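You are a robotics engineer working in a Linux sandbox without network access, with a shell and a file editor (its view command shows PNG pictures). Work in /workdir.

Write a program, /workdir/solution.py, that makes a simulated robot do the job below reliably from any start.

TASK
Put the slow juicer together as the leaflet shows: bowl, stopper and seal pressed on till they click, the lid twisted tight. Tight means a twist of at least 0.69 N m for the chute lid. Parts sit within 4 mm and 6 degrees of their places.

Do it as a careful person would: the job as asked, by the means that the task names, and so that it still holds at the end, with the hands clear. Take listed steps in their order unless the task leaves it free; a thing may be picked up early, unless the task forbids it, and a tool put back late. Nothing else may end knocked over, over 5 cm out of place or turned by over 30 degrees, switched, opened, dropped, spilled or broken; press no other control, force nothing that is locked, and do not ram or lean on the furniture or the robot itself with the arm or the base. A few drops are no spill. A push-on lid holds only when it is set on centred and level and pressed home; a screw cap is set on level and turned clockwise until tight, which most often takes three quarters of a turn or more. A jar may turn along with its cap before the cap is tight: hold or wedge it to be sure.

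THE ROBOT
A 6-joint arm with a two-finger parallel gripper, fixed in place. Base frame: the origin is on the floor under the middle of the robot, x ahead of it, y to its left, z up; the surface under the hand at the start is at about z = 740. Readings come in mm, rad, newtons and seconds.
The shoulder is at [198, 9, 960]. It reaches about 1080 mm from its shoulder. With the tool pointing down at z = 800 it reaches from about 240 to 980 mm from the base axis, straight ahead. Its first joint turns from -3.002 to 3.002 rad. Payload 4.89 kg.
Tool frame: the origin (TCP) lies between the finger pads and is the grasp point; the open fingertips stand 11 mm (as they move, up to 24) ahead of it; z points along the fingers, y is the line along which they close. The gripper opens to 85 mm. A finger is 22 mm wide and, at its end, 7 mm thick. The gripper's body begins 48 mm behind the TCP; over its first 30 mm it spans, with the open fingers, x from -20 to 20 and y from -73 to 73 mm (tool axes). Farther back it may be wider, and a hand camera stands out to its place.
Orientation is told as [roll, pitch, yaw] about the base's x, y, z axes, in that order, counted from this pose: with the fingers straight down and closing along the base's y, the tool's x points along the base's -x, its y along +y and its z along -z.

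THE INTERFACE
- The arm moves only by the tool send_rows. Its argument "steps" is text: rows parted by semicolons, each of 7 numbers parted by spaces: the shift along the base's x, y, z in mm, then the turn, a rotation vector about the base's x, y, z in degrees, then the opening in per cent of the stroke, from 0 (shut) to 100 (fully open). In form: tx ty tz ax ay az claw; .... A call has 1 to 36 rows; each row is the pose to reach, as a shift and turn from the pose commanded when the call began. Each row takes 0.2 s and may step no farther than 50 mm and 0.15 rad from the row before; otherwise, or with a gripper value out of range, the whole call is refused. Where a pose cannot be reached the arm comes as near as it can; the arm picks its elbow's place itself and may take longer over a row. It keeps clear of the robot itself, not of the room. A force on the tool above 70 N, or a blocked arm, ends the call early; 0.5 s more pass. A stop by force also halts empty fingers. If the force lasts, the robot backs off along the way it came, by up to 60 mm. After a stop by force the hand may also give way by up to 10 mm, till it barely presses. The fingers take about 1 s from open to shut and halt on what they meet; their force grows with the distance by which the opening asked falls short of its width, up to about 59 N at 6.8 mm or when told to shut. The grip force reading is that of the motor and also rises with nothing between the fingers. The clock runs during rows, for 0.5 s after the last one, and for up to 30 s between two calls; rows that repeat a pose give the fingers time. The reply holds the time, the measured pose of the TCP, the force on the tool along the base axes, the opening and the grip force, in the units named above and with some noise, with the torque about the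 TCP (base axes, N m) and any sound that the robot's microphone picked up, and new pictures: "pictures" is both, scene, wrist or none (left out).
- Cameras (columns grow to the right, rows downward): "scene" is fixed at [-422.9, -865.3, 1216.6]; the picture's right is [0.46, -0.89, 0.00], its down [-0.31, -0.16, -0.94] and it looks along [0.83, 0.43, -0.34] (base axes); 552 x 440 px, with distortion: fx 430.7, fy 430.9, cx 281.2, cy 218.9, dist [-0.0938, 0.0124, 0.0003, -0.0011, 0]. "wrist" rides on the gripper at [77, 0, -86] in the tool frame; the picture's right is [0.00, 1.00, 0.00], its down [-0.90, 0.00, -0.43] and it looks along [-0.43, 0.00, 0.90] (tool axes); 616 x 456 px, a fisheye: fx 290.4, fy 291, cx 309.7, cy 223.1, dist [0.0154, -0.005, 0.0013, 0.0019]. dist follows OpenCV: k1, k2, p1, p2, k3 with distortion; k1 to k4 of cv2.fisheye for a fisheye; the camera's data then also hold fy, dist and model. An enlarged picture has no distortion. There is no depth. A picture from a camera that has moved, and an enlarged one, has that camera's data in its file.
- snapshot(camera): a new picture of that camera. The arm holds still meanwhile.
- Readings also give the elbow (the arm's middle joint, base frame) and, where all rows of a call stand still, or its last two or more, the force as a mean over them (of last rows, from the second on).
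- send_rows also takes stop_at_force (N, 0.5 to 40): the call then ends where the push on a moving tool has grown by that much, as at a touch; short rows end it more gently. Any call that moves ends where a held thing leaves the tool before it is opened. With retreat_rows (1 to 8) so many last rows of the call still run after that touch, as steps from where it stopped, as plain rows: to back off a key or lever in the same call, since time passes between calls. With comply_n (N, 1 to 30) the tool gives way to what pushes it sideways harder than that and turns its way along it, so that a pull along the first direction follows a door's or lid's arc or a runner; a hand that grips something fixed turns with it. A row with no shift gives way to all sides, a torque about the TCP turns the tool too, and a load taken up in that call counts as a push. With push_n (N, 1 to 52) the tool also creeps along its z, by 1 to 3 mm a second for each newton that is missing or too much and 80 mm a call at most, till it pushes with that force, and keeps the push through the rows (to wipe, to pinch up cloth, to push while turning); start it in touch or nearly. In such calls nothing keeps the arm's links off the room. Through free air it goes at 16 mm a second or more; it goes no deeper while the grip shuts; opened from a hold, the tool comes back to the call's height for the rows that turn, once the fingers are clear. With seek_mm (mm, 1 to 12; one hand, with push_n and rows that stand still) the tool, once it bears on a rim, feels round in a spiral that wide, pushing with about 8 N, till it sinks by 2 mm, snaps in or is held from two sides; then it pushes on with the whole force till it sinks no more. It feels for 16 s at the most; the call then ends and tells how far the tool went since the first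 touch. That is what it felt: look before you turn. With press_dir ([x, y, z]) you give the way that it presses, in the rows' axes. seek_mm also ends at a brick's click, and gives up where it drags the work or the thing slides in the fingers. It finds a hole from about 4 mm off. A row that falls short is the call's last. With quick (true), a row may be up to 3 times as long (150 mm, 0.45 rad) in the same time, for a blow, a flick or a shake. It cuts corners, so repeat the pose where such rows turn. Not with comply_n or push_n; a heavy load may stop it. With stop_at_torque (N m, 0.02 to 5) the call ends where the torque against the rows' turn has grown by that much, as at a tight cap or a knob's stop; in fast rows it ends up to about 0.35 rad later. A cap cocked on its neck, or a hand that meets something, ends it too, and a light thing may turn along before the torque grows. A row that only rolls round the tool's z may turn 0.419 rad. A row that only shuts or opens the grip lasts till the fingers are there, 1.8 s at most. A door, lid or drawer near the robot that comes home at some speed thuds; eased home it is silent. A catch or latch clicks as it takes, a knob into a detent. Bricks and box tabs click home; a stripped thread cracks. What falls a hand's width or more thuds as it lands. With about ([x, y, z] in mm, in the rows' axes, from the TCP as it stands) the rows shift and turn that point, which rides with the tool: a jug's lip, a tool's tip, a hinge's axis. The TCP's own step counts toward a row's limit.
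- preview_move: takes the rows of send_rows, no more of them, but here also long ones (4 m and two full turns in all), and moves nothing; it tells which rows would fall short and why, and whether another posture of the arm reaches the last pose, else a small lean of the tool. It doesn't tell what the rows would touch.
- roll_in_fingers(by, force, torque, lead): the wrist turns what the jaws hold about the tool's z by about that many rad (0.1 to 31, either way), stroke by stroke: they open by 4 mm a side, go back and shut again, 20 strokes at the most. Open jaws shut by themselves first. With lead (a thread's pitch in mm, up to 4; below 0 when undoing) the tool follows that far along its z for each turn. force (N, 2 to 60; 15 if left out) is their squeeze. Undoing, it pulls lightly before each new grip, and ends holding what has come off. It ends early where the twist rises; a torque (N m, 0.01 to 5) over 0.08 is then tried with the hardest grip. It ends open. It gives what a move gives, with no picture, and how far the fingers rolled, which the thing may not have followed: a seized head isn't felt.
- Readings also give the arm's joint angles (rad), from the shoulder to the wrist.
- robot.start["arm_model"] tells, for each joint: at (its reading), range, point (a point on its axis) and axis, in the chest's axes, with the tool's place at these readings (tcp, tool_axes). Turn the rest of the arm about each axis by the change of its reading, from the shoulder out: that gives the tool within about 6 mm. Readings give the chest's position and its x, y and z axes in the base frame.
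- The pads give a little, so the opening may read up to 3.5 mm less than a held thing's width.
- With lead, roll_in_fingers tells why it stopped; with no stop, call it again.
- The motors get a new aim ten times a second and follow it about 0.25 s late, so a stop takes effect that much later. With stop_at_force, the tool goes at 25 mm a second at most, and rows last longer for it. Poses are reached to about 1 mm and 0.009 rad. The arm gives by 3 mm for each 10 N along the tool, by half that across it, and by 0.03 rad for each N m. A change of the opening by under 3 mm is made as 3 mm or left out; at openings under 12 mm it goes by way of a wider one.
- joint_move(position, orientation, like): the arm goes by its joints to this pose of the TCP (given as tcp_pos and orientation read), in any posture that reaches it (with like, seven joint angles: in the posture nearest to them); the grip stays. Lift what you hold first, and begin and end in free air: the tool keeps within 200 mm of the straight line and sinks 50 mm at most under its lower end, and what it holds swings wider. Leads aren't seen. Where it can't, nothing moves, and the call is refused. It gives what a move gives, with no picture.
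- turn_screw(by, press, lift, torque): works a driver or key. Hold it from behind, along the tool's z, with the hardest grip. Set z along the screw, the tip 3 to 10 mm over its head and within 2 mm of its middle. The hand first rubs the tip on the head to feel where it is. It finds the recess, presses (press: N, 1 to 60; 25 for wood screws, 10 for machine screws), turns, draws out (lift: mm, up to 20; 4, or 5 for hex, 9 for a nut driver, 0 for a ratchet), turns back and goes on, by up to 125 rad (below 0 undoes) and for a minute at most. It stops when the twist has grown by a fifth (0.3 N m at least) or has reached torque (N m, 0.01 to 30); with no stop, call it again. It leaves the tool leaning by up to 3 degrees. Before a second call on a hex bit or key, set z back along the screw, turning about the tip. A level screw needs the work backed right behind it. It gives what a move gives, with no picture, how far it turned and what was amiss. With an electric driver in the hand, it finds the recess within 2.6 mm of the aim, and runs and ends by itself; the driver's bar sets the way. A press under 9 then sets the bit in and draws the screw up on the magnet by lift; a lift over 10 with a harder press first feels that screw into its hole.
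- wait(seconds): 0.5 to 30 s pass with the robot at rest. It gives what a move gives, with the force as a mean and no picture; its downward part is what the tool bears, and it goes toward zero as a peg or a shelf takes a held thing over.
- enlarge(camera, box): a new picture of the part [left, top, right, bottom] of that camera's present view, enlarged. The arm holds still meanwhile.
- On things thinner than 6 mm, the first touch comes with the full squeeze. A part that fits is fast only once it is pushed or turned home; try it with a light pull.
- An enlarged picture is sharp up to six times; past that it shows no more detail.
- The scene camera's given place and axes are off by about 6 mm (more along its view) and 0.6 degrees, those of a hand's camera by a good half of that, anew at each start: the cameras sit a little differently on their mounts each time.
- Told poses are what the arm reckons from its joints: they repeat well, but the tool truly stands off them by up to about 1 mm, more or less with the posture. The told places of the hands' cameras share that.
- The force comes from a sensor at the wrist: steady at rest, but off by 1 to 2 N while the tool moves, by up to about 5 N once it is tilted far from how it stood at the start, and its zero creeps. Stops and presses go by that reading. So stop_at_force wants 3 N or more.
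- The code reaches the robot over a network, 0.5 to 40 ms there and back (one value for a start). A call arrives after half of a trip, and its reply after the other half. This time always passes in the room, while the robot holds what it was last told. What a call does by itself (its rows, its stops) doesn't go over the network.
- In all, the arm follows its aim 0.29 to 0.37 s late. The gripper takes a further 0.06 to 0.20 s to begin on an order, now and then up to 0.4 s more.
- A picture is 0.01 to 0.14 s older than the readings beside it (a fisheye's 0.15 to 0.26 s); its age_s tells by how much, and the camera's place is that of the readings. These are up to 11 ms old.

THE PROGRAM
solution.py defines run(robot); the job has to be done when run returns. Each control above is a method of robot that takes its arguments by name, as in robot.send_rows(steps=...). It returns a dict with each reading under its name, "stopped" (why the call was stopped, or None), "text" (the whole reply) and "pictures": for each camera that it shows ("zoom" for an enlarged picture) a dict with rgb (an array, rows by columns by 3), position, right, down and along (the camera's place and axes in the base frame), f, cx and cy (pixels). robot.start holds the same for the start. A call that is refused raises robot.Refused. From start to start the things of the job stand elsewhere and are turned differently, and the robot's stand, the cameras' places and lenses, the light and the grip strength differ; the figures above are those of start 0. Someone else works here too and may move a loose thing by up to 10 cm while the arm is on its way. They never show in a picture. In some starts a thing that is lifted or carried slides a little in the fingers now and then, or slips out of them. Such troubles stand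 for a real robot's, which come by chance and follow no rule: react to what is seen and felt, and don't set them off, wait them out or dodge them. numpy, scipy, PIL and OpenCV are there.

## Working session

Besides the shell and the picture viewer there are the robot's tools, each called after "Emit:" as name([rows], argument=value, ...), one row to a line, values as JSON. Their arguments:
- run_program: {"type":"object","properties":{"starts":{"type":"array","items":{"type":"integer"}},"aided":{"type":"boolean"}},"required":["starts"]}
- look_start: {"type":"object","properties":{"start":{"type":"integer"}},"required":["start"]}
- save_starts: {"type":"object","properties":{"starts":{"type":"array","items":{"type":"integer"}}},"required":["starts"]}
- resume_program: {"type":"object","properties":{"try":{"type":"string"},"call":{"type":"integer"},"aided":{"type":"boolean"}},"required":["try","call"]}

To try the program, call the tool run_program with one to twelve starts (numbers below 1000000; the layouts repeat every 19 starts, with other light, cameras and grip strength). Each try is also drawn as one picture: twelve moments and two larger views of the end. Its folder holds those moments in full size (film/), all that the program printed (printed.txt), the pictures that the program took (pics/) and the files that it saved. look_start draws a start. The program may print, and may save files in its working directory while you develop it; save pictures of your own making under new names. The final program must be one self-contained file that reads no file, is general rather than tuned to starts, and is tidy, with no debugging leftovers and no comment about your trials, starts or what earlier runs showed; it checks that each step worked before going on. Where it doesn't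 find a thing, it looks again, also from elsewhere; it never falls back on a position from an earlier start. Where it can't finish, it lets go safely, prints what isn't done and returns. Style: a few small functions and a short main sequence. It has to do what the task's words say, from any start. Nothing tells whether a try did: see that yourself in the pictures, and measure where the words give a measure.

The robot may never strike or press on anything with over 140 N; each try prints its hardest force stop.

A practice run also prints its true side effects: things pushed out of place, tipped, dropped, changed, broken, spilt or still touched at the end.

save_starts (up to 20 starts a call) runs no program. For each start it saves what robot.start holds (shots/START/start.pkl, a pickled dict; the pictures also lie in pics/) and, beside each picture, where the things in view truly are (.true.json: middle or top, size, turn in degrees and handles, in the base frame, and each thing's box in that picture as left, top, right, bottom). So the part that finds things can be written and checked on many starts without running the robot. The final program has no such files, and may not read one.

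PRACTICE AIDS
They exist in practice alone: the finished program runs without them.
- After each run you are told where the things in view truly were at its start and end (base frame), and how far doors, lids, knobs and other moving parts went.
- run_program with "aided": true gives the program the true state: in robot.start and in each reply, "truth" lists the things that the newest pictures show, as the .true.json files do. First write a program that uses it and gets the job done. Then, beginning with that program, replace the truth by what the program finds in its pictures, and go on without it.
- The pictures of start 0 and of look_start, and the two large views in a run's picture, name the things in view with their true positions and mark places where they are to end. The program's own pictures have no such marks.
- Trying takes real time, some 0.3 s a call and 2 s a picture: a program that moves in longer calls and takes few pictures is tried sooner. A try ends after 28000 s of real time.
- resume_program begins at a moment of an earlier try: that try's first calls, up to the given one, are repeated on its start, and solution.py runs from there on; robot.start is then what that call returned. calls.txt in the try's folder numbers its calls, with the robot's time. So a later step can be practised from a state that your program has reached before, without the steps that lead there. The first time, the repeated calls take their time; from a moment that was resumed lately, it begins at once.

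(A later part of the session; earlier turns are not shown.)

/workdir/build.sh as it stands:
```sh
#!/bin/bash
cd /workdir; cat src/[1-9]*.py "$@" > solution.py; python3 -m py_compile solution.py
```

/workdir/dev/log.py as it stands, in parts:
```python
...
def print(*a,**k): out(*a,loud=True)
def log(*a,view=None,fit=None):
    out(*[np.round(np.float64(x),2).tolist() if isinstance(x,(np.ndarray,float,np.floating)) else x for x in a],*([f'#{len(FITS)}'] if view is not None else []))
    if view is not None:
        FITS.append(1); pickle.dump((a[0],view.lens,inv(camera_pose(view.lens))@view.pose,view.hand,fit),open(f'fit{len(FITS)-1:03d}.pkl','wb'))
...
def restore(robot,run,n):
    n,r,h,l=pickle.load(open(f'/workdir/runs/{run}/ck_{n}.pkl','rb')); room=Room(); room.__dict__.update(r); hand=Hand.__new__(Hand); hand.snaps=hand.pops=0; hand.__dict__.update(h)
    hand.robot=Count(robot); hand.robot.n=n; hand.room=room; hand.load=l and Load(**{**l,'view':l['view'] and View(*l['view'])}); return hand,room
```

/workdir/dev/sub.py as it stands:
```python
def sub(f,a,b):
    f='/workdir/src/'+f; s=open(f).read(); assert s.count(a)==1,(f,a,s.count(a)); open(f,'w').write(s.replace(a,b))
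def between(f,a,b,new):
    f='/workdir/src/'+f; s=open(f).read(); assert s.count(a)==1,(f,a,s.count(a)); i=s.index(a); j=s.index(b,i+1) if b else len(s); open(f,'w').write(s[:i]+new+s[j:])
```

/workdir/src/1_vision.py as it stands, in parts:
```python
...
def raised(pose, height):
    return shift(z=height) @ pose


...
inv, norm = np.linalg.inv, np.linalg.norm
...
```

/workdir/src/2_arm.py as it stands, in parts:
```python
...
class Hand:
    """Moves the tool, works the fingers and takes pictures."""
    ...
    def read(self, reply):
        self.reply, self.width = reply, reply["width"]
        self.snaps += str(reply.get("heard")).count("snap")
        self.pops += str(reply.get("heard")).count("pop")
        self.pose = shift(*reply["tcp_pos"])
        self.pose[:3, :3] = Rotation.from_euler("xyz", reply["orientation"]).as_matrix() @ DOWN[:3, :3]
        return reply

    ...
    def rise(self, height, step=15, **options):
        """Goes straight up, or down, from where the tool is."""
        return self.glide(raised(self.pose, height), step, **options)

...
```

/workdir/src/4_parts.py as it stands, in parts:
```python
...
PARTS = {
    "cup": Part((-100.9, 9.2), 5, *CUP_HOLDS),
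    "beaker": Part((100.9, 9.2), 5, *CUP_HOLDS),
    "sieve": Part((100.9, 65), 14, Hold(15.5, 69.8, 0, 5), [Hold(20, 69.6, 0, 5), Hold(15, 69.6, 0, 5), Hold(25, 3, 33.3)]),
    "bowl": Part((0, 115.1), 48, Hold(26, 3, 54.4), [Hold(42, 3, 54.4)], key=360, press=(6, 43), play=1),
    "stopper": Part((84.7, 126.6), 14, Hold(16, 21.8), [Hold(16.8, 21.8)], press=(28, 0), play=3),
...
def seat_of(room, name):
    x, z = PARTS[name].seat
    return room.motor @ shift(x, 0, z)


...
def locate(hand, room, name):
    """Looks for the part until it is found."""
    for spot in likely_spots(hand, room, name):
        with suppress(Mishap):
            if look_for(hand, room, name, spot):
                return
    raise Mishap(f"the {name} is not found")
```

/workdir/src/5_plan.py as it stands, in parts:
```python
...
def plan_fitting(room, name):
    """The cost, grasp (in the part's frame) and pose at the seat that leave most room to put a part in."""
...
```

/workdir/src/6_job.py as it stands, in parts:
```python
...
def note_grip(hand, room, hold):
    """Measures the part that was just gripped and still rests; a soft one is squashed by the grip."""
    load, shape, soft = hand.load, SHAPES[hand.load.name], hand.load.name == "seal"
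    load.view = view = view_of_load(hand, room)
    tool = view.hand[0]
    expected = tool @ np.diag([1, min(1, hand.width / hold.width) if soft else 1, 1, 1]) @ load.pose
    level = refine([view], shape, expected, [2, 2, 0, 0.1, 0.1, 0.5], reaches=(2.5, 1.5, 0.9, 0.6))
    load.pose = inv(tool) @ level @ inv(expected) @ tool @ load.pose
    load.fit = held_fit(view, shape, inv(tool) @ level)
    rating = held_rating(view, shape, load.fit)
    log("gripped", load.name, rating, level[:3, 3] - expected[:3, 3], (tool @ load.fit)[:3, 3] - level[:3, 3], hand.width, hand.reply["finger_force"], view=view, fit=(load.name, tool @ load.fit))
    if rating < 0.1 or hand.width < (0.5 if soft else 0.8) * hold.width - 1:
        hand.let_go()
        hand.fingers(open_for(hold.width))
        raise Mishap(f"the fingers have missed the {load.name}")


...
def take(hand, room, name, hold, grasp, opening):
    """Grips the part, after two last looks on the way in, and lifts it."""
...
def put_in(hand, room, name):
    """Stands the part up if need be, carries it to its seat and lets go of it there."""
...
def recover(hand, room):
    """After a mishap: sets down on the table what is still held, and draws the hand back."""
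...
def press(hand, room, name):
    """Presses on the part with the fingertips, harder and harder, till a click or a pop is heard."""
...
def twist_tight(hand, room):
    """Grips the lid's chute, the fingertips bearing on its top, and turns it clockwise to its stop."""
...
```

Emit:
run_program(starts=[49,51,54,42,50,53,56,40])

```text
start 49: the program ran to its end; ended at 967 s after 461 calls; force stops 0; side effects: none; picture: runs/055_start49/film.png
truly, at the start (base frame, mm): 
truly, at the end (base frame, mm): juice beaker middle [467.0, -439.0, 784.0], turned -21.0 degrees; pulp cup middle [609.0, -297.0, 784.0], turned 118.0 degrees; froth sieve middle [466.0, -439.0, 819.0], turned 129.0 degrees; wiper frame middle [538.0, -368.0, 892.0], turned -111.0 degrees; strainer basket middle [539.0, -368.0, 899.0], turned 155.0 degrees; auger middle [538.0, -368.0, 906.0], turned -135.0 degrees; hopper middle [538.0, -368.0, 1005.0], turned -72.0 degrees; pusher middle [538.0, -368.0, 994.0], turned 166.0 degrees; juicer bowl middle [537.0, -369.0, 881.0], turned -135.0 degrees; spout stopper middle [477.0, -428.0, 881.0], turned -117.0 degrees; chute lid middle [537.0, -368.0, 946.0], turned -26.0 degrees; juicer motor middle [537.0, -368.0, 821.0], turned -135.0 degrees
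sieve: the sieve is not between the fingers
The juicer is put together.

start 51: the program ran to its end; ended at 977 s after 465 calls; force stops 0; side effects: none; picture: runs/055_start51/film.png
truly, at the start (base frame, mm): 
truly, at the end (base frame, mm): juice beaker middle [539.0, -581.0, 784.0], turned -107.0 degrees; pulp cup middle [679.0, -438.0, 784.0], turned 122.0 degrees; froth sieve middle [538.0, -581.0, 819.0], turned 132.0 degrees; wiper frame middle [608.0, -510.0, 892.0], turned -37.0 degrees; strainer basket middle [609.0, -509.0, 899.0], turned -29.0 degrees; auger middle [609.0, -509.0, 906.0], turned -135.0 degrees; hopper middle [609.0, -509.0, 1005.0], turned 88.0 degrees; pusher middle [609.0, -510.0, 994.0], turned -44.0 degrees; juicer bowl middle [607.0, -510.0, 881.0], turned -135.0 degrees; spout stopper middle [548.0, -569.0, 881.0], turned -129.0 degrees; chute lid middle [608.0, -509.0, 946.0], turned -18.0 degrees; juicer motor middle [608.0, -509.0, 821.0], turned -135.0 degrees
The juicer is put together.

start 54: the program ran to its end; ended at 1109 s after 530 calls; force stops 0; side effects: none; picture: runs/055_start54/film.png
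truly, at the start (base frame, mm): 
truly, at the end (base frame, mm): juice beaker middle [501.0, -615.0, 784.0], turned 145.0 degrees; pulp cup middle [643.0, -474.0, 784.0], turned 124.0 degrees; froth sieve middle [501.0, -617.0, 819.0], turned -165.0 degrees; wiper frame middle [574.0, -545.0, 892.0], turned -60.0 degrees; strainer basket middle [573.0, -545.0, 899.0], turned 35.0 degrees; auger middle [573.0, -545.0, 906.0], turned -134.0 degrees; hopper middle [574.0, -545.0, 1005.0], turned -127.0 degrees; pusher middle [574.0, -545.0, 994.0], turned -126.0 degrees; juicer bowl middle [572.0, -545.0, 881.0], turned -135.0 degrees; spout stopper middle [513.0, -605.0, 881.0], turned -130.0 degrees; chute lid middle [573.0, -544.0, 946.0], turned -43.0 degrees; juicer motor middle [573.0, -544.0, 821.0], turned -135.0 degrees
hopper: the hopper does not go in
The juicer is put together.

start 42: the program ran to its end; ended at 3110 s after 1769 calls; force stops 0; side effects: none; picture: runs/055_start42/film.png
truly, at the start (base frame, mm): juice beaker middle [271.0, -563.0, 775.0], turned -120.0 degrees; pulp cup middle [646.0, -120.0, 775.0], turned -19.0 degrees; froth sieve middle [384.0, -466.0, 754.0], turned -138.0 degrees; wiper frame middle [409.0, -635.0, 770.0], turned -130.0 degrees; strainer basket middle [481.0, -760.0, 776.0], turned -11.0 degrees; auger middle [536.0, -295.0, 770.0], turned -58.0 degrees; hopper middle [704.0, -566.0, 762.0], turned 77.0 degrees; pusher middle [595.0, -656.0, 785.0], turned -159.0 degrees; juicer bowl middle [726.0, -289.0, 766.0], turned 141.0 degrees; spout stopper middle [420.0, -386.0, 754.0], turned 17.0 degrees; shaft seal middle [332.0, -394.0, 747.0], turned -153.0 degrees; chute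 lid middle [935.0, -543.0, 789.0], turned 78.0 degrees
truly, at the end (base frame, mm): juice beaker middle [502.0, -546.0, 784.0], turned -5.0 degrees; pulp cup middle [644.0, -404.0, 784.0], turned -125.0 degrees; froth sieve middle [502.0, -546.0, 819.0], turned -172.0 degrees; wiper frame middle [573.0, -476.0, 893.0], turned -111.0 degrees; strainer basket middle [573.0, -476.0, 900.0], turned 7.0 degrees; auger middle [574.0, -474.0, 907.0], turned -136.0 degrees; hopper middle [704.0, -566.0, 762.0], turned 77.0 degrees; pusher middle [595.0, -656.0, 785.0], turned -159.0 degrees; juicer bowl middle [573.0, -476.0, 882.0], turned -134.0 degrees; spout stopper middle [515.0, -536.0, 883.0], turned -125.0 degrees; chute lid middle [574.0, -475.0, 950.0], turned 65.0 degrees; juicer motor middle [574.0, -475.0, 821.0], turned -135.0 degrees; leaflet middle [720.0, -811.0, 873.0], turned -135.0 degrees
beaker: the beaker has left the fingers
lid: a click is missing
lid: a click is missing
lid: a click is missing
lid: a click is missing
lid: a click is missing
lid: a click is missing
lid: a click is missing
lid: a click is missing
lid: a click is missing
lid: a click is missing
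Stopped, as the lid could not be put in. Not done: lid, hopper, pusher.

start 50: the program ran to its end; ended at 1004 s after 508 calls; force stops 0; side effects: none; picture: runs/055_start50/film.png
truly, at the start (base frame, mm): juice beaker middle [190.0, -552.0, 775.0], turned -119.0 degrees; pulp cup middle [593.0, -124.0, 775.0], turned -32.0 degrees; froth sieve middle [250.0, -475.0, 754.0], turned 142.0 degrees; wiper frame middle [289.0, -667.0, 770.0], turned -45.0 degrees; strainer basket middle [426.0, -736.0, 776.0], turned 124.0 degrees; auger middle [454.0, -336.0, 770.0], turned 166.0 degrees; hopper middle [698.0, -501.0, 762.0], turned -134.0 degrees; pusher middle [529.0, -619.0, 785.0], turned 162.0 degrees; juicer bowl middle [697.0, -286.0, 766.0], turned -64.0 degrees; spout stopper middle [320.0, -372.0, 754.0], turned 51.0 degrees; shaft seal middle [374.0, -291.0, 747.0], turned -180.0 degrees; chute lid middle [864.0, -434.0, 789.0], turned -95.0 degrees; juicer motor middle [502.0, -474.0, 821.0], turned -135.0 degrees
truly, at the end (base frame, mm): juice beaker middle [431.0, -545.0, 784.0], turned -1.0 degrees; pulp cup middle [572.0, -403.0, 784.0], turned -135.0 degrees; froth sieve middle [432.0, -545.0, 819.0], turned 131.0 degrees; wiper frame middle [503.0, -474.0, 892.0], turned -14.0 degrees; strainer basket middle [502.0, -474.0, 899.0], turned 140.0 degrees; auger middle [502.0, -474.0, 906.0], turned 153.0 degrees; hopper middle [503.0, -474.0, 1005.0], turned 166.0 degrees; pusher middle [501.0, -473.0, 994.0], turned 23.0 degrees; juicer bowl middle [501.0, -475.0, 881.0], turned -135.0 degrees; spout stopper middle [442.0, -534.0, 881.0], turned -152.0 degrees; chute lid middle [502.0, -474.0, 946.0],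 turned 159.0 degrees; juicer motor middle [502.0, -474.0, 821.0], turned -135.0 degrees
basket: the basket has left the fingers
hopper: the fingers have missed the hopper
hopper: the fingers have missed the hopper
The juicer is put together.

start 53: the program ran to its end; ended at 1114 s after 546 calls; force stops 0; side effects: none; picture: runs/055_start53/film.png
truly, at the start (base frame, mm): juice beaker middle [274.0, -497.0, 775.0], turned -61.0 degrees; pulp cup middle [565.0, -202.0, 775.0], turned -137.0 degrees; froth sieve middle [289.0, -357.0, 754.0], turned 132.0 degrees; wiper frame middle [356.0, -604.0, 770.0], turned -133.0 degrees; strainer basket middle [406.0, -732.0, 776.0], turned -153.0 degrees; auger middle [525.0, -280.0, 770.0], turned -138.0 degrees; hopper middle [754.0, -520.0, 762.0], turned -33.0 degrees; pusher middle [575.0, -603.0, 785.0], turned -85.0 degrees; juicer bowl middle [762.0, -261.0, 766.0], turned 60.0 degrees; spout stopper middle [435.0, -382.0, 754.0], turned 51.0 degrees; shaft seal middle [482.0, -339.0, 747.0], turned 51.0 degrees; chute lid middle [893.0, -423.0, 789.0], turned -92.0 degrees; juicer motor middle [537.0, -438.0, 821.0], turned -135.0 degrees
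truly, at the end (base frame, mm): juice beaker middle [466.0, -509.0, 784.0], turned 47.0 degrees; pulp cup middle [608.0, -367.0, 784.0], turned 118.0 degrees; froth sieve middle [465.0, -510.0, 819.0], turned 102.0 degrees; wiper frame middle [537.0, -439.0, 892.0], turned -116.0 degrees; strainer basket middle [538.0, -439.0, 899.0], turned -154.0 degrees; auger middle [538.0, -439.0, 906.0], turned -135.0 degrees; hopper middle [537.0, -438.0, 1005.0], turned -75.0 degrees; pusher middle [537.0, -439.0, 994.0], turned 169.0 degrees; juicer bowl middle [537.0, -439.0, 881.0], turned -135.0 degrees; spout stopper middle [477.0, -498.0, 881.0], turned 99.0 degrees; chute lid middle [537.0, -438.0, 946.0], turned 150.0 degrees; juicer motor middle [537.0, -438.0, 821.0], turned -135.0 degrees
basket: the basket has left the fingers
hopper: the fingers have missed the hopper
hopper: the fingers have missed the hopper
hopper: the fingers have missed the hopper
hopper: the hopper has left the fingers
The juicer is put together.

start 56: the program ran to its end; ended at 928 s after 455 calls; force stops 0; side effects: none; picture: runs/055_start56/film.png
truly, at the start (base frame, mm): juice beaker middle [297.0, -403.0, 775.0], turned 15.0 degrees; pulp cup middle [538.0, -115.0, 775.0], turned -54.0 degrees; froth sieve middle [112.0, -529.0, 754.0], turned -31.0 degrees; wiper frame middle [260.0, -579.0, 770.0], turned -18.0 degrees; strainer basket middle [407.0, -690.0, 776.0], turned -34.0 degrees; auger middle [492.0, -220.0, 770.0], turned -70.0 degrees; hopper middle [674.0, -429.0, 762.0], turned -119.0 degrees; pusher middle [520.0, -587.0, 785.0], turned -136.0 degrees; juicer bowl middle [693.0, -211.0, 766.0], turned -49.0 degrees; spout stopper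 middle [356.0, -277.0, 754.0], turned 18.0 degrees; shaft seal middle [447.0, -155.0, 747.0], turned 144.0 degrees; chute lid middle [855.0, -375.0, 789.0], turned 157.0 degrees; juicer motor middle [502.0, -403.0, 821.0], turned -135.0 degrees; scrap tray middle [184.0, -757.0, 752.0], turned -135.0 degrees
truly, at the end (base frame, mm): juice beaker middle [431.0, -475.0, 784.0], turned 119.0 degrees; pulp cup middle [573.0, -332.0, 784.0], turned -156.0 degrees; froth sieve middle [430.0, -476.0, 819.0], turned -32.0 degrees; wiper frame middle [502.0, -402.0, 892.0], turned 15.0 degrees; strainer basket middle [503.0, -404.0, 899.0], turned -18.0 degrees; auger middle [502.0, -403.0, 906.0], turned -134.0 degrees; hopper middle [503.0, -404.0, 1005.0], turned 156.0 degrees; pusher middle [502.0, -404.0, 994.0], turned -136.0 degrees; juicer bowl middle [501.0, -404.0, 881.0], turned -135.0 degrees; spout stopper middle [442.0, -463.0, 881.0], turned -115.0 degrees; chute lid middle [502.0, -403.0, 946.0], turned 36.0 degrees; juicer motor middle [502.0, -403.0, 821.0], turned -135.0 degrees
The juicer is put together.

start 40: the program ran to its end; ended at 938 s after 443 calls; force stops 0; side effects: none; picture: runs/055_start40/film.png
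truly, at the start (base frame, mm): juice beaker middle [171.0, -641.0, 775.0], turned 93.0 degrees; pulp cup middle [539.0, -252.0, 775.0], turned -158.0 degrees; froth sieve middle [265.0, -562.0, 754.0], turned -54.0 degrees; wiper frame middle [267.0, -738.0, 770.0], turned -13.0 degrees; strainer basket middle [437.0, -795.0, 776.0], turned -38.0 degrees; auger middle [476.0, -358.0, 770.0], turned -97.0 degrees; hopper middle [659.0, -614.0, 762.0], turned 95.0 degrees; pusher middle [580.0, -710.0, 785.0], turned 63.0 degrees; juicer bowl middle [703.0, -339.0, 766.0], turned -59.0 degrees; spout stopper middle [317.0, -442.0, 754.0], turned 47.0 degrees; shaft seal middle [393.0, -411.0, 747.0], turned -3.0 degrees; chute lid middle [891.0, -522.0, 789.0], turned -10.0 degrees
truly, at the end (base frame, mm): juice beaker middle [430.0, -615.0, 784.0], turned -147.0 degrees; pulp cup middle [573.0, -474.0, 784.0], turned 110.0 degrees; froth sieve middle [429.0, -614.0, 819.0], turned -77.0 degrees; wiper frame middle [502.0, -545.0, 892.0], turned 23.0 degrees; strainer basket middle [502.0, -545.0, 899.0], turned -24.0 degrees; auger middle [502.0, -544.0, 906.0], turned -135.0 degrees; hopper middle [503.0, -545.0, 1005.0], turned 37.0 degrees; pusher middle [502.0, -545.0, 994.0], turned -28.0 degrees; juicer bowl middle [501.0, -545.0, 881.0], turned -135.0 degrees; spout stopper middle [442.0, -605.0, 881.0], turned -115.0 degrees; chute lid middle [502.0, -545.0, 946.0], turned -115.0 degrees; juicer motor middle [502.0, -545.0, 821.0], turned -135.0 degrees
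stopper: the stopper has left the fingers
The juicer is put together.
```

```bash
cd /workdir; grep -v -E "held|look#|survey " runs/055_start42/log.txt | grep -B8 -A30 -m1 "pop" | cut -c1-200
```

```text
 367  760.5 look auger seat_fits [0.52, 0.43, 0.28, 0.19] [0.09, 0.37, -1.02] [572.24, -475.39, 904.58] 0.81 #96
 367  760.5 == checkpoint auger 367
 367  760.5 plan lid 0.24 [-0.0, -0.0, -44.96] [-0.0, -0.0, -60.2]
 369  769.2 see lid 0.55 [0.35, 0.43, 0.0] 0.0 #98
 373  776.0 see lid 0.49 [-0.2, 0.19, 0.0] 0.0 #99
 376  779.3 gripped lid 0.53 [-0.15, -0.16, 0.0] [0.0, 0.0, 0.0] 43.5 48.7 #100
 378  781.3 gauge lid 0.53 0.53 0.52 [-0.0, 0.0, 0.0] [-0.0, 0.0, -0.0] 43.5 #101
 380  788.5 gauge lid 0.53 0.53 0.44 [-0.0, -0.0, 0.0] [-0.0, 0.0, -0.0] 43.5 #102
 385  797.5    ! send_rows stopped in row 15: the force on the tool changed by as much as was ask {'heard': 'pop'} [571.8, -475.3, 989.7]
 385  797.5 lowered [0.05, -0.09, 2.2] [1.3, 0.0, -2.0] True
 391  808.7 look lid seat_fits [0.51, 0.51, 0.41, 0.35] [0.13, 0.47, 2.02] [571.74, -475.35, 948.52] 0.24 #103
 397  823.4 push 3.3 [0.2, 0.1, 4.8] [0.03, 0.06, 0.01] 60.8 0.6
 398  824.7 push 3.2 [-0.6, 0.9, 8.8] [0.08, 0.09, 0.0] 61.1 1.8
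 399  826.6 push 3.6 [-1.2, 1.8, 13.8] [0.15, 0.15, 0.01] 59.2 6.3
 400  828.0 push 3.6 [-1.0, 1.4, 17.1] [0.21, 0.15, 0.0] 59.2 6.2
 401  829.3 push 3.6 [-1.1, 2.1, 20.9] [0.23, 0.21, 0.0] 59.2 6.5
 402  830.6 push 3.5 [-1.1, 2.2, 25.0] [0.3, 0.27, 0.01] 59.5 7.1
 403  831.9 push 3.4 [-1.3, 2.4, 28.6] [0.38, 0.32, 0.01] 60.2 8.5
 404  833.2 push 3.3 [-1.5, 3.1, 32.7] [0.41, 0.38, 0.01] 60.5 10.5
 405  834.5 push 3.2 [-1.7, 3.3, 36.8] [0.49, 0.42, 0.0] 60.5 11.8
 406  835.8 push 3.1 [-1.9, 3.2, 40.4] [0.55, 0.44, 0.0] 60.8 13.0
 407  837.1 push 3.0 [-1.9, 3.6, 44.4] [0.63, 0.51, 0.0] 61.1 14.8
 408  838.4 push 2.9 [-2.1, 4.2, 48.2] [0.52, 0.49, -0.01] 61.4 17.1
 409  839.7 push 2.8 [-2.1, 4.7, 52.2] [0.62, 0.56, -0.01] 61.4 17.7
 416  854.5 push 0.9 [0.7, 0.6, 5.0] [0.03, 0.16, 0.01] 0.0 45.6
 417  855.8 push 0.9 [0.3, 1.6, 8.8] [0.04, 0.2, 0.0] 0.0 46.5
 418  857.1 push 0.7 [-0.9, 1.8, 12.5] [0.09, 0.12, 0.01] 0.0 45.6
 419  858.5 push 0.3 [-0.7, 1.8, 15.3] [0.07, 0.03, 0.03] 0.0 46.1
 420  859.8 push 0.2 [-0.4, 0.9, 18.1] [0.11, -0.03, 0.03] 0.0 45.7
 421  861.1 push 0.2 [-0.5, 1.3, 21.8] [0.11, 0.0, 0.03] 0.0 46.0
 422  862.4 push 0.0 [-1.3, 1.5, 25.8] [0.16, -0.05, 0.04] 0.0 46.0
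 423  863.7 push 0.2 [-4.1, 1.4, 29.7] [0.16, -0.01, 0.02] 0.0 45.7
 424  865.0 push 0.0 [-4.4, 1.9, 33.4] [0.22, 0.04, 0.03] 0.0 45.7
 425  866.3 push -0.3 [-3.2, -0.6, 36.9] [0.25, -0.09, 0.03] 0.0 45.4
 426  867.6 push -0.6 [-2.6, -0.2, 38.9] [0.23, -0.04, 0.03] 0.0 45.6
 427  868.9 push -0.8 [-3.2, 0.3, 42.9] [0.28, -0.08, 0.03] 0.0 45.8
 428  870.2 push -1.1 [-5.8, 0.3, 46.9] [0.27, -0.04, 0.03] 0.0 46.0
 429  871.5 push -1.5 [-4.8, -1.5, 50.7] [0.4, -0.2, 0.0] 0.0 46.4
 435  884.9 push 5.0 [-0.1, 0.2, 4.2] [0.0, 0.07, 0.02] 60.2 0.1
```

```bash
cd /workdir; for r in 50 53 54; do echo == $r; grep -v -E "held|look#|survey |checkp" runs/055_start$r/log.txt | awk '/plan hopper/{p=1} /plan pusher/{p=0} p' | cut -c1-170; done
```

```text
== 50
 409  780.2 plan hopper 7.48 [-0.0, 0.0, -120.09] [-0.0, -0.0, -60.1]
 411  792.2 see hopper 0.92 [0.61, 0.73, 0.0] 0.0 #101
 414  797.7 see hopper 0.87 [0.07, 0.05, 0.0] 0.65 #102
 417  800.8 gripped hopper 0.86 [0.76, -0.19, 0.0] [0.0, 0.0, -0.0] 1.2 57.5 #103
 418  802.9 hopper: the fingers have missed the hopper
 423  812.8 look hopper table_fits [0.91, 0.91, 0.91, 0.91] [-120.61, 158.34, -242.8] [698.95, -501.47, 762.0] 0.0 #104
 423  812.8 plan hopper 7.47 [0.0, -0.0, 30.01] [-0.0, -0.0, -60.1]
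 425  823.0 see hopper 0.94 [-0.2, -0.48, 0.0] 0.02 #106
 431  831.5 see hopper 0.89 [-0.02, -0.59, 0.0] 2.33 #107
 434  834.4 gripped hopper 0.87 [-0.8, -1.49, 0.0] [-0.0, 0.0, -0.0] 1.2 57.2 #108
 435  836.4 hopper: the fingers have missed the hopper
 440  846.3 look hopper table_fits [0.91, 0.91, 0.91, 0.91] [-119.02, 158.99, -242.8] [698.28, -503.05, 762.0] 0.0 #109
 440  846.3 plan hopper 7.5 [0.0, -0.0, 0.01] [-0.0, -0.0, -60.1]
 442  857.2 see hopper 0.93 [-0.37, -0.85, 0.0] 0.01 #111
 445  862.6 see hopper 0.89 [-0.44, 0.1, 0.0] 1.58 #112
 449  867.0 gripped hopper 0.88 [0.19, -0.84, 0.0] [0.0, 0.0, 0.0] 1.6 57.8 #113
 451  868.7 gauge hopper 0.88 0.88 0.87 [-0.0, 0.0, -0.0] [-0.0, -0.0, -0.0] 1.6 #114
 453  876.2 gauge hopper 0.88 0.88 0.87 [-0.0, -0.0, -0.0] [-0.0, -0.0, 0.0] 1.6 #115
 455  880.0 lowered [0.01, -0.23, 0.59] [-0.3, 0.3, -0.2] True
 461  890.7 look hopper seat_fits [0.89, 0.89, 0.51] [-0.35, 1.46, -0.21] [502.77, -475.19, 1004.59] 0.68 #116
== 53
 405  807.9 plan hopper 0.13 [-0.0, -0.0, -45.18] [-0.0, -0.0, -60.18]
 407  816.7 see hopper 0.86 [0.79, -0.49, 0.0] 0.46 #98
 413  825.5 see hopper 0.62 [-0.38, 0.04, 0.0] 1.18 #99
 416  828.6 gripped hopper 0.76 [-1.48, -0.48, 0.0] [0.0, 0.0, 0.0] 1.2 48.8 #100
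 417  830.6 hopper: the fingers have missed the hopper
 422  840.8 look hopper table_fits [0.87, 0.87, 0.85, 0.84] [-94.25, 210.03, -242.8] [751.15, -520.59, 762.0] 0.0 #101
 422  840.8 plan hopper 0.7 [-0.0, -0.0, -75.0] [-0.0, -0.0, -60.18]
 424  854.0 see hopper 0.84 [-0.26, 0.7, 0.0] 1.13 #103
 428  860.7 see hopper 0.59 [-0.02, 0.35, 0.0] 1.58 #104
 433  866.1 gripped hopper 0.77 [-0.89, 0.66, 0.0] [0.0, 0.0, -0.0] 1.2 48.1 #105
 434  868.1 hopper: the fingers have missed the hopper
 439  878.4 look hopper table_fits [0.86, 0.86, 0.72, 0.7] [-94.89, 208.55, -244.25] [750.41, -519.04, 760.55] 0.42 #106
 439  878.4 plan hopper 4.89 [-0.13, -0.4, -14.21] [-0.0, -0.0, -60.18]
 441  888.7 see hopper 0.84 [-0.19, -0.12, 0.0] 0.22 #108
 446  896.5 see hopper 0.67 [0.19, 0.01, 0.0] 0.16 #109
 453  904.0 gripped hopper 0.74 [-0.56, -0.58, 0.0] [-0.0, 0.0, 0.0] 1.2 48.1 #110
 454  906.0 hopper: the fingers have missed the hopper
 459  916.0 look hopper table_fits [0.88, 0.88, 0.84, 0.83] [-93.64, 208.32, -243.77] [749.5, -519.72, 761.03] 0.25 #111
 459  916.0 plan hopper 6.12 [-0.25, -0.03, -29.08] [-0.0, -0.0, -45.18]
 461  927.9 see hopper 0.84 [-0.33, 0.14, 0.0] 0.03 #113
 465  934.6 see hopper 0.78 [0.52, -0.08, 0.0] 0.15 #114
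 471  941.1 gripped hopper 0.75 [-0.0, 1.24, 0.0] [-0.0, 0.0, 0.0] 4.4 52.4 #115
 473  942.9 gauge hopper 0.75 0.75 0.79 [-0.0, 0.0, -0.0] [-0.0, 0.0, 0.0] 4.4 #116
 474  945.9 hopper: the hopper has left the fingers
 479  956.4 look hopper table_fits [0.86, 0.86, 0.75, 0.73] [-135.69, 180.7, -244.0] [759.64, -470.56, 760.8] 0.61 #117
 479  956.4 plan hopper 2.39 [-0.03, -0.61, -16.57] [-0.0, -0.0, -60.18]
 481  967.1 see hopper 0.84 [0.44, -0.26, 0.0] 0.19 #119
 484  972.7 see hopper 0.73 [-0.0, 0.09, 0.0] 0.25 #120
 488  977.0 gripped hopper 0.74 [0.62, -0.63, 0.0] [0.0, 0.0, 0.0] 1.6 49.2 #121
 490  978.9 gauge hopper 0.74 0.74 0.69 [-0.0, 0.0, 0.0] [-0.0, 0.0, 0.0] 1.6 #122
 492  985.9 gauge hopper 0.74 0.74 0.72 [0.0, -0.0, 0.0] [-0.0, -0.0, 0.0] 1.6 #123
 495  991.1 lowered [-0.03, -0.55, -1.19] [-1.2, -0.2, -0.4] True
 501 1002.2 look hopper seat_fits [0.86, 0.86, 0.35] [0.2, -0.04, -0.25] [535.97, -438.14, 1004.55] 0.3 #124
== 54
 417  819.8 plan hopper 45.75 [-28.27, 28.3, -135.03] [-34.65, -19.98, -60.03]
 420  834.3 see hopper 0.86 [0.76, 0.62, 0.0] 0.81 #101
 424  840.9 see hopper 0.57 [0.52, 1.09, 0.0] 3.94 #102
 428  845.5 gripped hopper 0.84 [-0.15, 1.98, 0.0] [6.85, 4.92, -0.69] 1.6 43.0 #103
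 430  847.4 gauge hopper 0.84 0.6 0.89 [0.15, -0.28, 0.41] [0.45, 0.01, -0.18] 1.6 #104
 432  857.1 gauge hopper 0.89 0.82 0.76 [0.15, -0.03, 0.21] [0.21, 0.11, -0.07] 1.6 #105
 434  860.4 lowered [0.33, -0.34, 11.92] [-0.8, 1.9, 0.6] True
 435  877.6    ! send_rows  {'the tool went since the first touch': [-0.9, 0.7, -0.9]} [527.9, -555.1, 1053.9]
 436  877.6 gauge hopper 0.76 0.04 0.53 [-0.6, 2.26, -4.16] [-2.9, 1.8, 1.19] 1.6 #106
 436  877.6 felt [-2.82, 1.21, 14.57] [0.2, -1.7, 9.2] [-0.28, -0.35, -0.02]
 438  879.5 gauge hopper 0.53 0.11 0.82 [1.23, -1.56, 3.32] [1.57, -0.41, -1.69] 1.6 #107
 440  882.8 lowered [0.18, -0.57, 12.22] [-0.6, 1.1, 0.6] True
 441  900.0    ! send_rows  {'the tool went since the first touch': [-0.3, -0.5, -0.9]} [528.3, -555.3, 1054.3]
 442  900.0 gauge hopper 0.82 0.12 0.74 [-0.7, 2.41, -2.79] [-3.12, 0.65, 1.6] 1.6 #108
 442  900.0 felt [-2.54, 1.72, 13.74] [-0.2, 1.1, 7.7] [-0.16, -0.26, 0.03]
 444  901.8 gauge hopper 0.74 0.2 0.53 [1.41, -2.05, 1.97] [2.35, 0.97, -1.01] 1.6 #109
 446  905.1 lowered [-0.12, 0.06, 11.79] [-0.6, 1.4, 1.2] True
 446  905.1 hopper: the hopper does not go in
 455  927.5 look hopper table_fits [0.94, 0.94, 0.93, 0.93] [-259.13, -58.94, -242.8] [714.65, -319.07, 762.0] 0.0 #110
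 455  927.5 plan hopper 0.13 [-0.0, -0.0, -45.05] [-0.0, -0.0, -60.03]
 457  939.9 see hopper 0.9 [-0.44, 0.56, 0.0] 0.0 #112
 464  949.5 see hopper 0.84 [-0.47, 0.1, 0.0] 1.39 #113
 467  952.7 gripped hopper 0.83 [-0.92, -0.4, 0.0] [0.0, 0.0, 0.0] 3.7 45.3 #114
 469  954.5 gauge hopper 0.83 0.83 0.82 [-0.0, 0.0, 0.0] [-0.0, -0.0, 0.0] 3.7 #115
 471  961.4 gauge hopper 0.83 0.83 0.89 [-0.0, -0.0, -0.0] [-0.0, -0.0, -0.0] 3.7 #116
 475  967.3 lowered [-0.4, 0.1, 0.09] [-0.4, 0.1, 0.9] True
 481  977.9 look hopper seat_fits [0.89, 0.89, 0.52] [-0.46, 0.94, -0.19] [573.79, -544.2, 1004.61] 0.51 #117
```

```bash
cd /workdir; for d in runs/055*; do echo $d $(awk '/checkpoint pusher/{p=1} p&&$3=="look"{print $4,substr($5,1,1),$6}' $d/log.txt); done
```

```text
runs/055_start40 cup s [0.8, beaker s [0.56, sieve s [0.82, hopper s [0.92, pusher s [0.65,
runs/055_start42
runs/055_start49 cup s [0.84, beaker s [0.56, sieve s [0.78, hopper s [0.91, pusher s [0.66,
runs/055_start50 cup s [0.84, beaker s [0.66, sieve s [0.82, hopper s [0.92, pusher s [0.71,
runs/055_start51 cup s [0.76, beaker s [0.52, sieve s [0.8, hopper s [0.89, pusher s [0.65,
runs/055_start53 cup s [0.74, beaker s [0.55, sieve s [0.79, hopper s [0.87, pusher s [0.61,
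runs/055_start54 cup s [0.85, beaker s [0.61, sieve s [0.86, hopper s [0.94, pusher s [0.68,
runs/055_start56 cup s [0.79, beaker s [0.56, sieve s [0.81, hopper s [0.91, pusher s [0.68,
```

```bash
cd /workdir; for d in runs/05[045]*; do echo $d $(awk '/plan lid/{p=1} p&&$3=="lowered"{print $4,$5,$6,$7,$8,$9,$10; exit}' $d/log.txt) $(grep -m1 -B1 snap $d/log.txt | head -1 | awk '{print "bowlclick",$7}'); done; grep -h -A3 -B3 "pop" runs/051_start1/log.txt | head -12 | cut -c1-200
```

```text
runs/050_start11 [0.08, 0.09, 2.29] [0.2, -0.3, 0.1] True bowlclick 3.4,
runs/050_start13 [0.04, 0.59, 2.32] [4.4, 1.2, 1.1] True bowlclick 2.9,
runs/050_start14 [-0.27, 0.65, 2.11] [0.3, 0.5, -0.2] True bowlclick 3.4,
runs/050_start5 bowlclick 6.3,
runs/050_start7 [0.36, -0.29, 2.29] [0.8, -0.2, 0.5] True bowlclick 2.9,
runs/050_start8 [-0.51, 0.0, 2.0] [1.4, -0.2, -2.9] True bowlclick 6.3,
runs/054_start38 [-0.26, 0.1, 2.3] [0.4, -0.2, 1.4] True bowlclick 29.6]
runs/054_start39 [-0.1, 0.17, 2.19] [0.1, -0.5, 1.3] True bowlclick 22.2]
runs/054_start43 [-0.11, 0.45, 2.16] [0.3, -1.8, 1.2] True bowlclick 32.7]
runs/054_start47 [0.25, 0.26, 1.9] [0.3, 0.4, 1.2] True bowlclick 19.0]
runs/054_start48 [-0.05, 0.46, 2.4] [0.6, 0.3, -0.5] True bowlclick 34.9]
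runs/054_start49 bowlclick 24.3]
runs/054_start51 [0.42, 0.02, 1.94] [-0.6, -1.1, 1.2] True bowlclick 27.6]
runs/054_start52 [0.07, 0.65, 2.2] [-0.1, 0.3, 0.3] True bowlclick 29.7]
runs/054_start54 bowlclick 28.3]
runs/054_start55 [-0.4, 0.09, 2.3] [1.1, -0.5, 0.2] True bowlclick 22.2]
runs/055_start40 [0.11, 0.77, 2.09] [4.4, -2.7, -2.2] True bowlclick 31.3]
runs/055_start42 [0.05, -0.09, 2.2] [1.3, 0.0, -2.0] True bowlclick 36.7]
runs/055_start49 [0.34, 0.19, 1.9] [0.0, 0.0, 1.3] True bowlclick 22.7]
runs/055_start50 [0.07, -0.17, 2.1] [0.0, 2.1, -0.1] True bowlclick 36.9]
runs/055_start51 [0.64, -0.21, 2.14] [-0.3, -0.4, 0.9] True bowlclick 29.3]
runs/055_start53 [-0.13, 0.03, 2.29] [-1.7, -0.2, 0.4] True bowlclick 25.5]
runs/055_start54 [0.4, 0.06, 2.1] [-0.3, -0.1, 1.0] True bowlclick 26.1]
runs/055_start56 [-0.45, -1.1, 2.1] [0.8, 0.1, 1.1] True bowlclick 35.3]
 263  541.9 gauge stopper 0.66 0.66 0.65 [-0.0, 0.0, -0.0] [-0.0, -0.0, -0.0] 20.9 #69
 266  551.8 held [0.52, 0.56, 0.59]
 266  551.8 gauge stopper 0.66 0.64 0.56 [0.42, -0.06, -0.37] [0.09, 0.5, 0.0] 21.5 #70
 270  557.1    ! send_rows stopped in row 7: the force on the tool changed by as much as was aske {'heard': 'pop'} [477.0, -497.0, 918.2]
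 270  557.1 lowered [-0.07, -0.07, 11.1] [0.6, -0.6, -0.3] True
 271  574.9    ! send_rows  {'the tool went since the first touch': [-1.1, 0.8, -1.5]} [476.3, -496.7, 907.2]
 272  574.9 held [0.63, 0.63, 0.68]
```

```bash
cd /workdir; python - <<'E'
exec(open('/workdir/dev/sub.py').read())
sub('6_job.py','hand.width < (0.5 if soft else 0.8) * hold.width - 1','hand.width < (0.6 if soft else 0.85) * hold.width - 3.5')
E
cat > dev/e4.py <<'E'
def run(robot):
    global LOUD
    hand,room=restore(robot,'055_start42',367); hand.robot.n=391; hand.read(robot.start); hand.pops=1; hand.snaps=3
    room.parts['lid']=raised(seat_of(room,'lid'),2.2); LOUD=True; QUIET.update(['held','look#','push','see','gripped','gauge'])
    try:
        cost,grasp,seat=plan_fitting(room,'lid')
        _f=Hand.follow
        def f(s,p,**o):
            r=_f(s,p,**o)
            if s.load and s.pose[2,3]<1030 and norm(s.pose[:2,3]-room.motor[:2,3])<10: log('f',s.pose[2,3],s.reply['contact_force'])
            return r
        Hand.follow=f
        global lift_clear
        _l=lift_clear
        def lift_clear(hand,room):
            for i in range(5): hand.rise(2)
            _l(hand,room)
        take(hand,room,'lid',PARTS['lid'].hold,grasp,70); lift_clear=_l
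        recover(hand,room)
        press(hand,room,'basket')
        locate(hand,room,'lid'); put_in(hand,room,'lid')
    except Exception as e: print(repr(e),traceback.format_exc())
E
./build.sh dev/log.py dev/e4.py
```

```text
(no output)
```

Emit:
resume_program(try="055_start42", call=391)

```text
start 42: the program ran to its end; ended at 934 s after 58 calls; force stops 0; side effects: none; picture: runs/056_start42/film.png
truly, at the start (base frame, mm): juice beaker middle [271.0, -563.0, 775.0], turned -120.0 degrees; pulp cup middle [646.0, -120.0, 775.0], turned -19.0 degrees; froth sieve middle [384.0, -466.0, 754.0], turned -138.0 degrees; wiper frame middle [409.0, -635.0, 770.0], turned -130.0 degrees; strainer basket middle [481.0, -760.0, 776.0], turned -11.0 degrees; auger middle [536.0, -295.0, 770.0], turned -58.0 degrees; hopper middle [704.0, -566.0, 762.0], turned 77.0 degrees; pusher middle [595.0, -656.0, 785.0], turned -159.0 degrees; juicer bowl middle [726.0, -289.0, 766.0], turned 141.0 degrees; spout stopper middle [420.0, -386.0, 754.0], turned 17.0 degrees; shaft seal middle [332.0, -394.0, 747.0], turned -153.0 degrees; chute lid middle [935.0, -543.0, 789.0], turned 78.0 degrees
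truly, at the end (base frame, mm): juice beaker middle [501.0, -545.0, 784.0], turned -5.0 degrees; pulp cup middle [643.0, -404.0, 784.0], turned -125.0 degrees; froth sieve middle [501.0, -546.0, 819.0], turned -168.0 degrees; wiper frame middle [573.0, -475.0, 892.0], turned -112.0 degrees; strainer basket middle [574.0, -474.0, 899.0], turned 4.0 degrees; auger middle [573.0, -474.0, 906.0], turned -135.0 degrees; hopper middle [704.0, -566.0, 762.0], turned 77.0 degrees; pusher middle [595.0, -656.0, 785.0], turned -159.0 degrees; juicer bowl middle [572.0, -475.0, 881.0], turned -134.0 degrees; spout stopper middle [513.0, -535.0, 881.0], turned -94.0 degrees; chute lid middle [573.0, -474.0, 949.0], turned 66.0 degrees; juicer motor middle [573.0, -474.0, 821.0], turned -135.0 degrees; leaflet middle [720.0, -811.0, 873.0], turned -135.0 degrees
f 992.5 [-0.3, 0.6, -0.8]
f 993.9 [0.4, 0.1, -1.0]
f 996.0 [0.1, 0.2, -1.0]
f 998.5 [0.5, 0.8, -2.3]
f 1000.1 [0.3, 0.4, -2.1]
   ! send_rows  {'heard': 'snap'} [571.5, -475.2, 947.6]
   ! send_rows stopped in row 2: the held thing left the tool  [569.5, -475.7, 946.9]
look lid table_fits [0.5, 0.5, 0.5, 0.5] [280.27, -29.36, -158.0] [352.14, -651.51, 788.5] 0.0 #4
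plan lid 0.2 [-0.0, -0.0, -74.99] [-0.0, -0.0, -60.2]
f 1029.4 [0.3, 0.2, -0.4]
f 1029.5 [0.0, 0.0, -0.8]
f 990.2 [-1.1, 0.3, 1.0]
lowered [-0.1, 0.25, 2.3] [-1.1, 0.3, 1.0] True
```

```bash
cd /workdir; cat > dev/e4.py <<'E'
def run(robot):
    global LOUD
    hand,room=restore(robot,'055_start42',367); hand.robot.n=391; hand.read(robot.start); hand.pops=1; hand.snaps=3
    room.parts['lid']=raised(seat_of(room,'lid'),2.2); LOUD=True; QUIET.update(['held','look#','push','see','gripped','gauge','twist'])
    try:
        twist_tight(hand,room); print('twisted',hand.snaps)
        press(hand,room,'lid'); print('pressed',hand.snaps)
    except Exception as e: print(repr(e),traceback.format_exc())
E
./build.sh dev/log.py dev/e4.py
```

```text
(no output)
```

Emit:
resume_program(try="055_start42", call=391)

```text
start 42: the program ran to its end; ended at 890 s after 52 calls; force stops 0; side effects: none; picture: runs/057_start42/film.png
truly, at the start (base frame, mm): juice beaker middle [271.0, -563.0, 775.0], turned -120.0 degrees; pulp cup middle [646.0, -120.0, 775.0], turned -19.0 degrees; froth sieve middle [384.0, -466.0, 754.0], turned -138.0 degrees; wiper frame middle [409.0, -635.0, 770.0], turned -130.0 degrees; strainer basket middle [481.0, -760.0, 776.0], turned -11.0 degrees; auger middle [536.0, -295.0, 770.0], turned -58.0 degrees; hopper middle [704.0, -566.0, 762.0], turned 77.0 degrees; pusher middle [595.0, -656.0, 785.0], turned -159.0 degrees; juicer bowl middle [726.0, -289.0, 766.0], turned 141.0 degrees; spout stopper middle [420.0, -386.0, 754.0], turned 17.0 degrees; shaft seal middle [332.0, -394.0, 747.0], turned -153.0 degrees; chute lid middle [935.0, -543.0, 789.0], turned 78.0 degrees
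truly, at the end (base frame, mm): juice beaker middle [502.0, -545.0, 784.0], turned -5.0 degrees; pulp cup middle [643.0, -404.0, 784.0], turned -125.0 degrees; froth sieve middle [502.0, -545.0, 819.0], turned -168.0 degrees; wiper frame middle [572.0, -475.0, 892.0], turned -114.0 degrees; strainer basket middle [572.0, -475.0, 898.0], turned 3.0 degrees; auger middle [573.0, -474.0, 906.0], turned -137.0 degrees; hopper middle [704.0, -566.0, 762.0], turned 77.0 degrees; pusher middle [595.0, -656.0, 785.0], turned -159.0 degrees; juicer bowl middle [571.0, -474.0, 881.0], turned -136.0 degrees; spout stopper middle [511.0, -533.0, 881.0], turned -96.0 degrees; shaft seal middle [572.0, -474.0, 869.0], turned -122.0 degrees; chute lid middle [572.0, -474.0, 946.0], turned -24.0 degrees; juicer motor middle [573.0, -474.0, 821.0], turned -135.0 degrees; leaflet middle [720.0, -811.0, 873.0], turned -135.0 degrees
twisted 3
   ! send_rows stopped in row 3: the held thing left the tool  [571.9, -474.5, 961.0]
   ! send_rows stopped in row 6: the held thing left the tool  [572.2, -474.3, 991.9]
pressed 3
```

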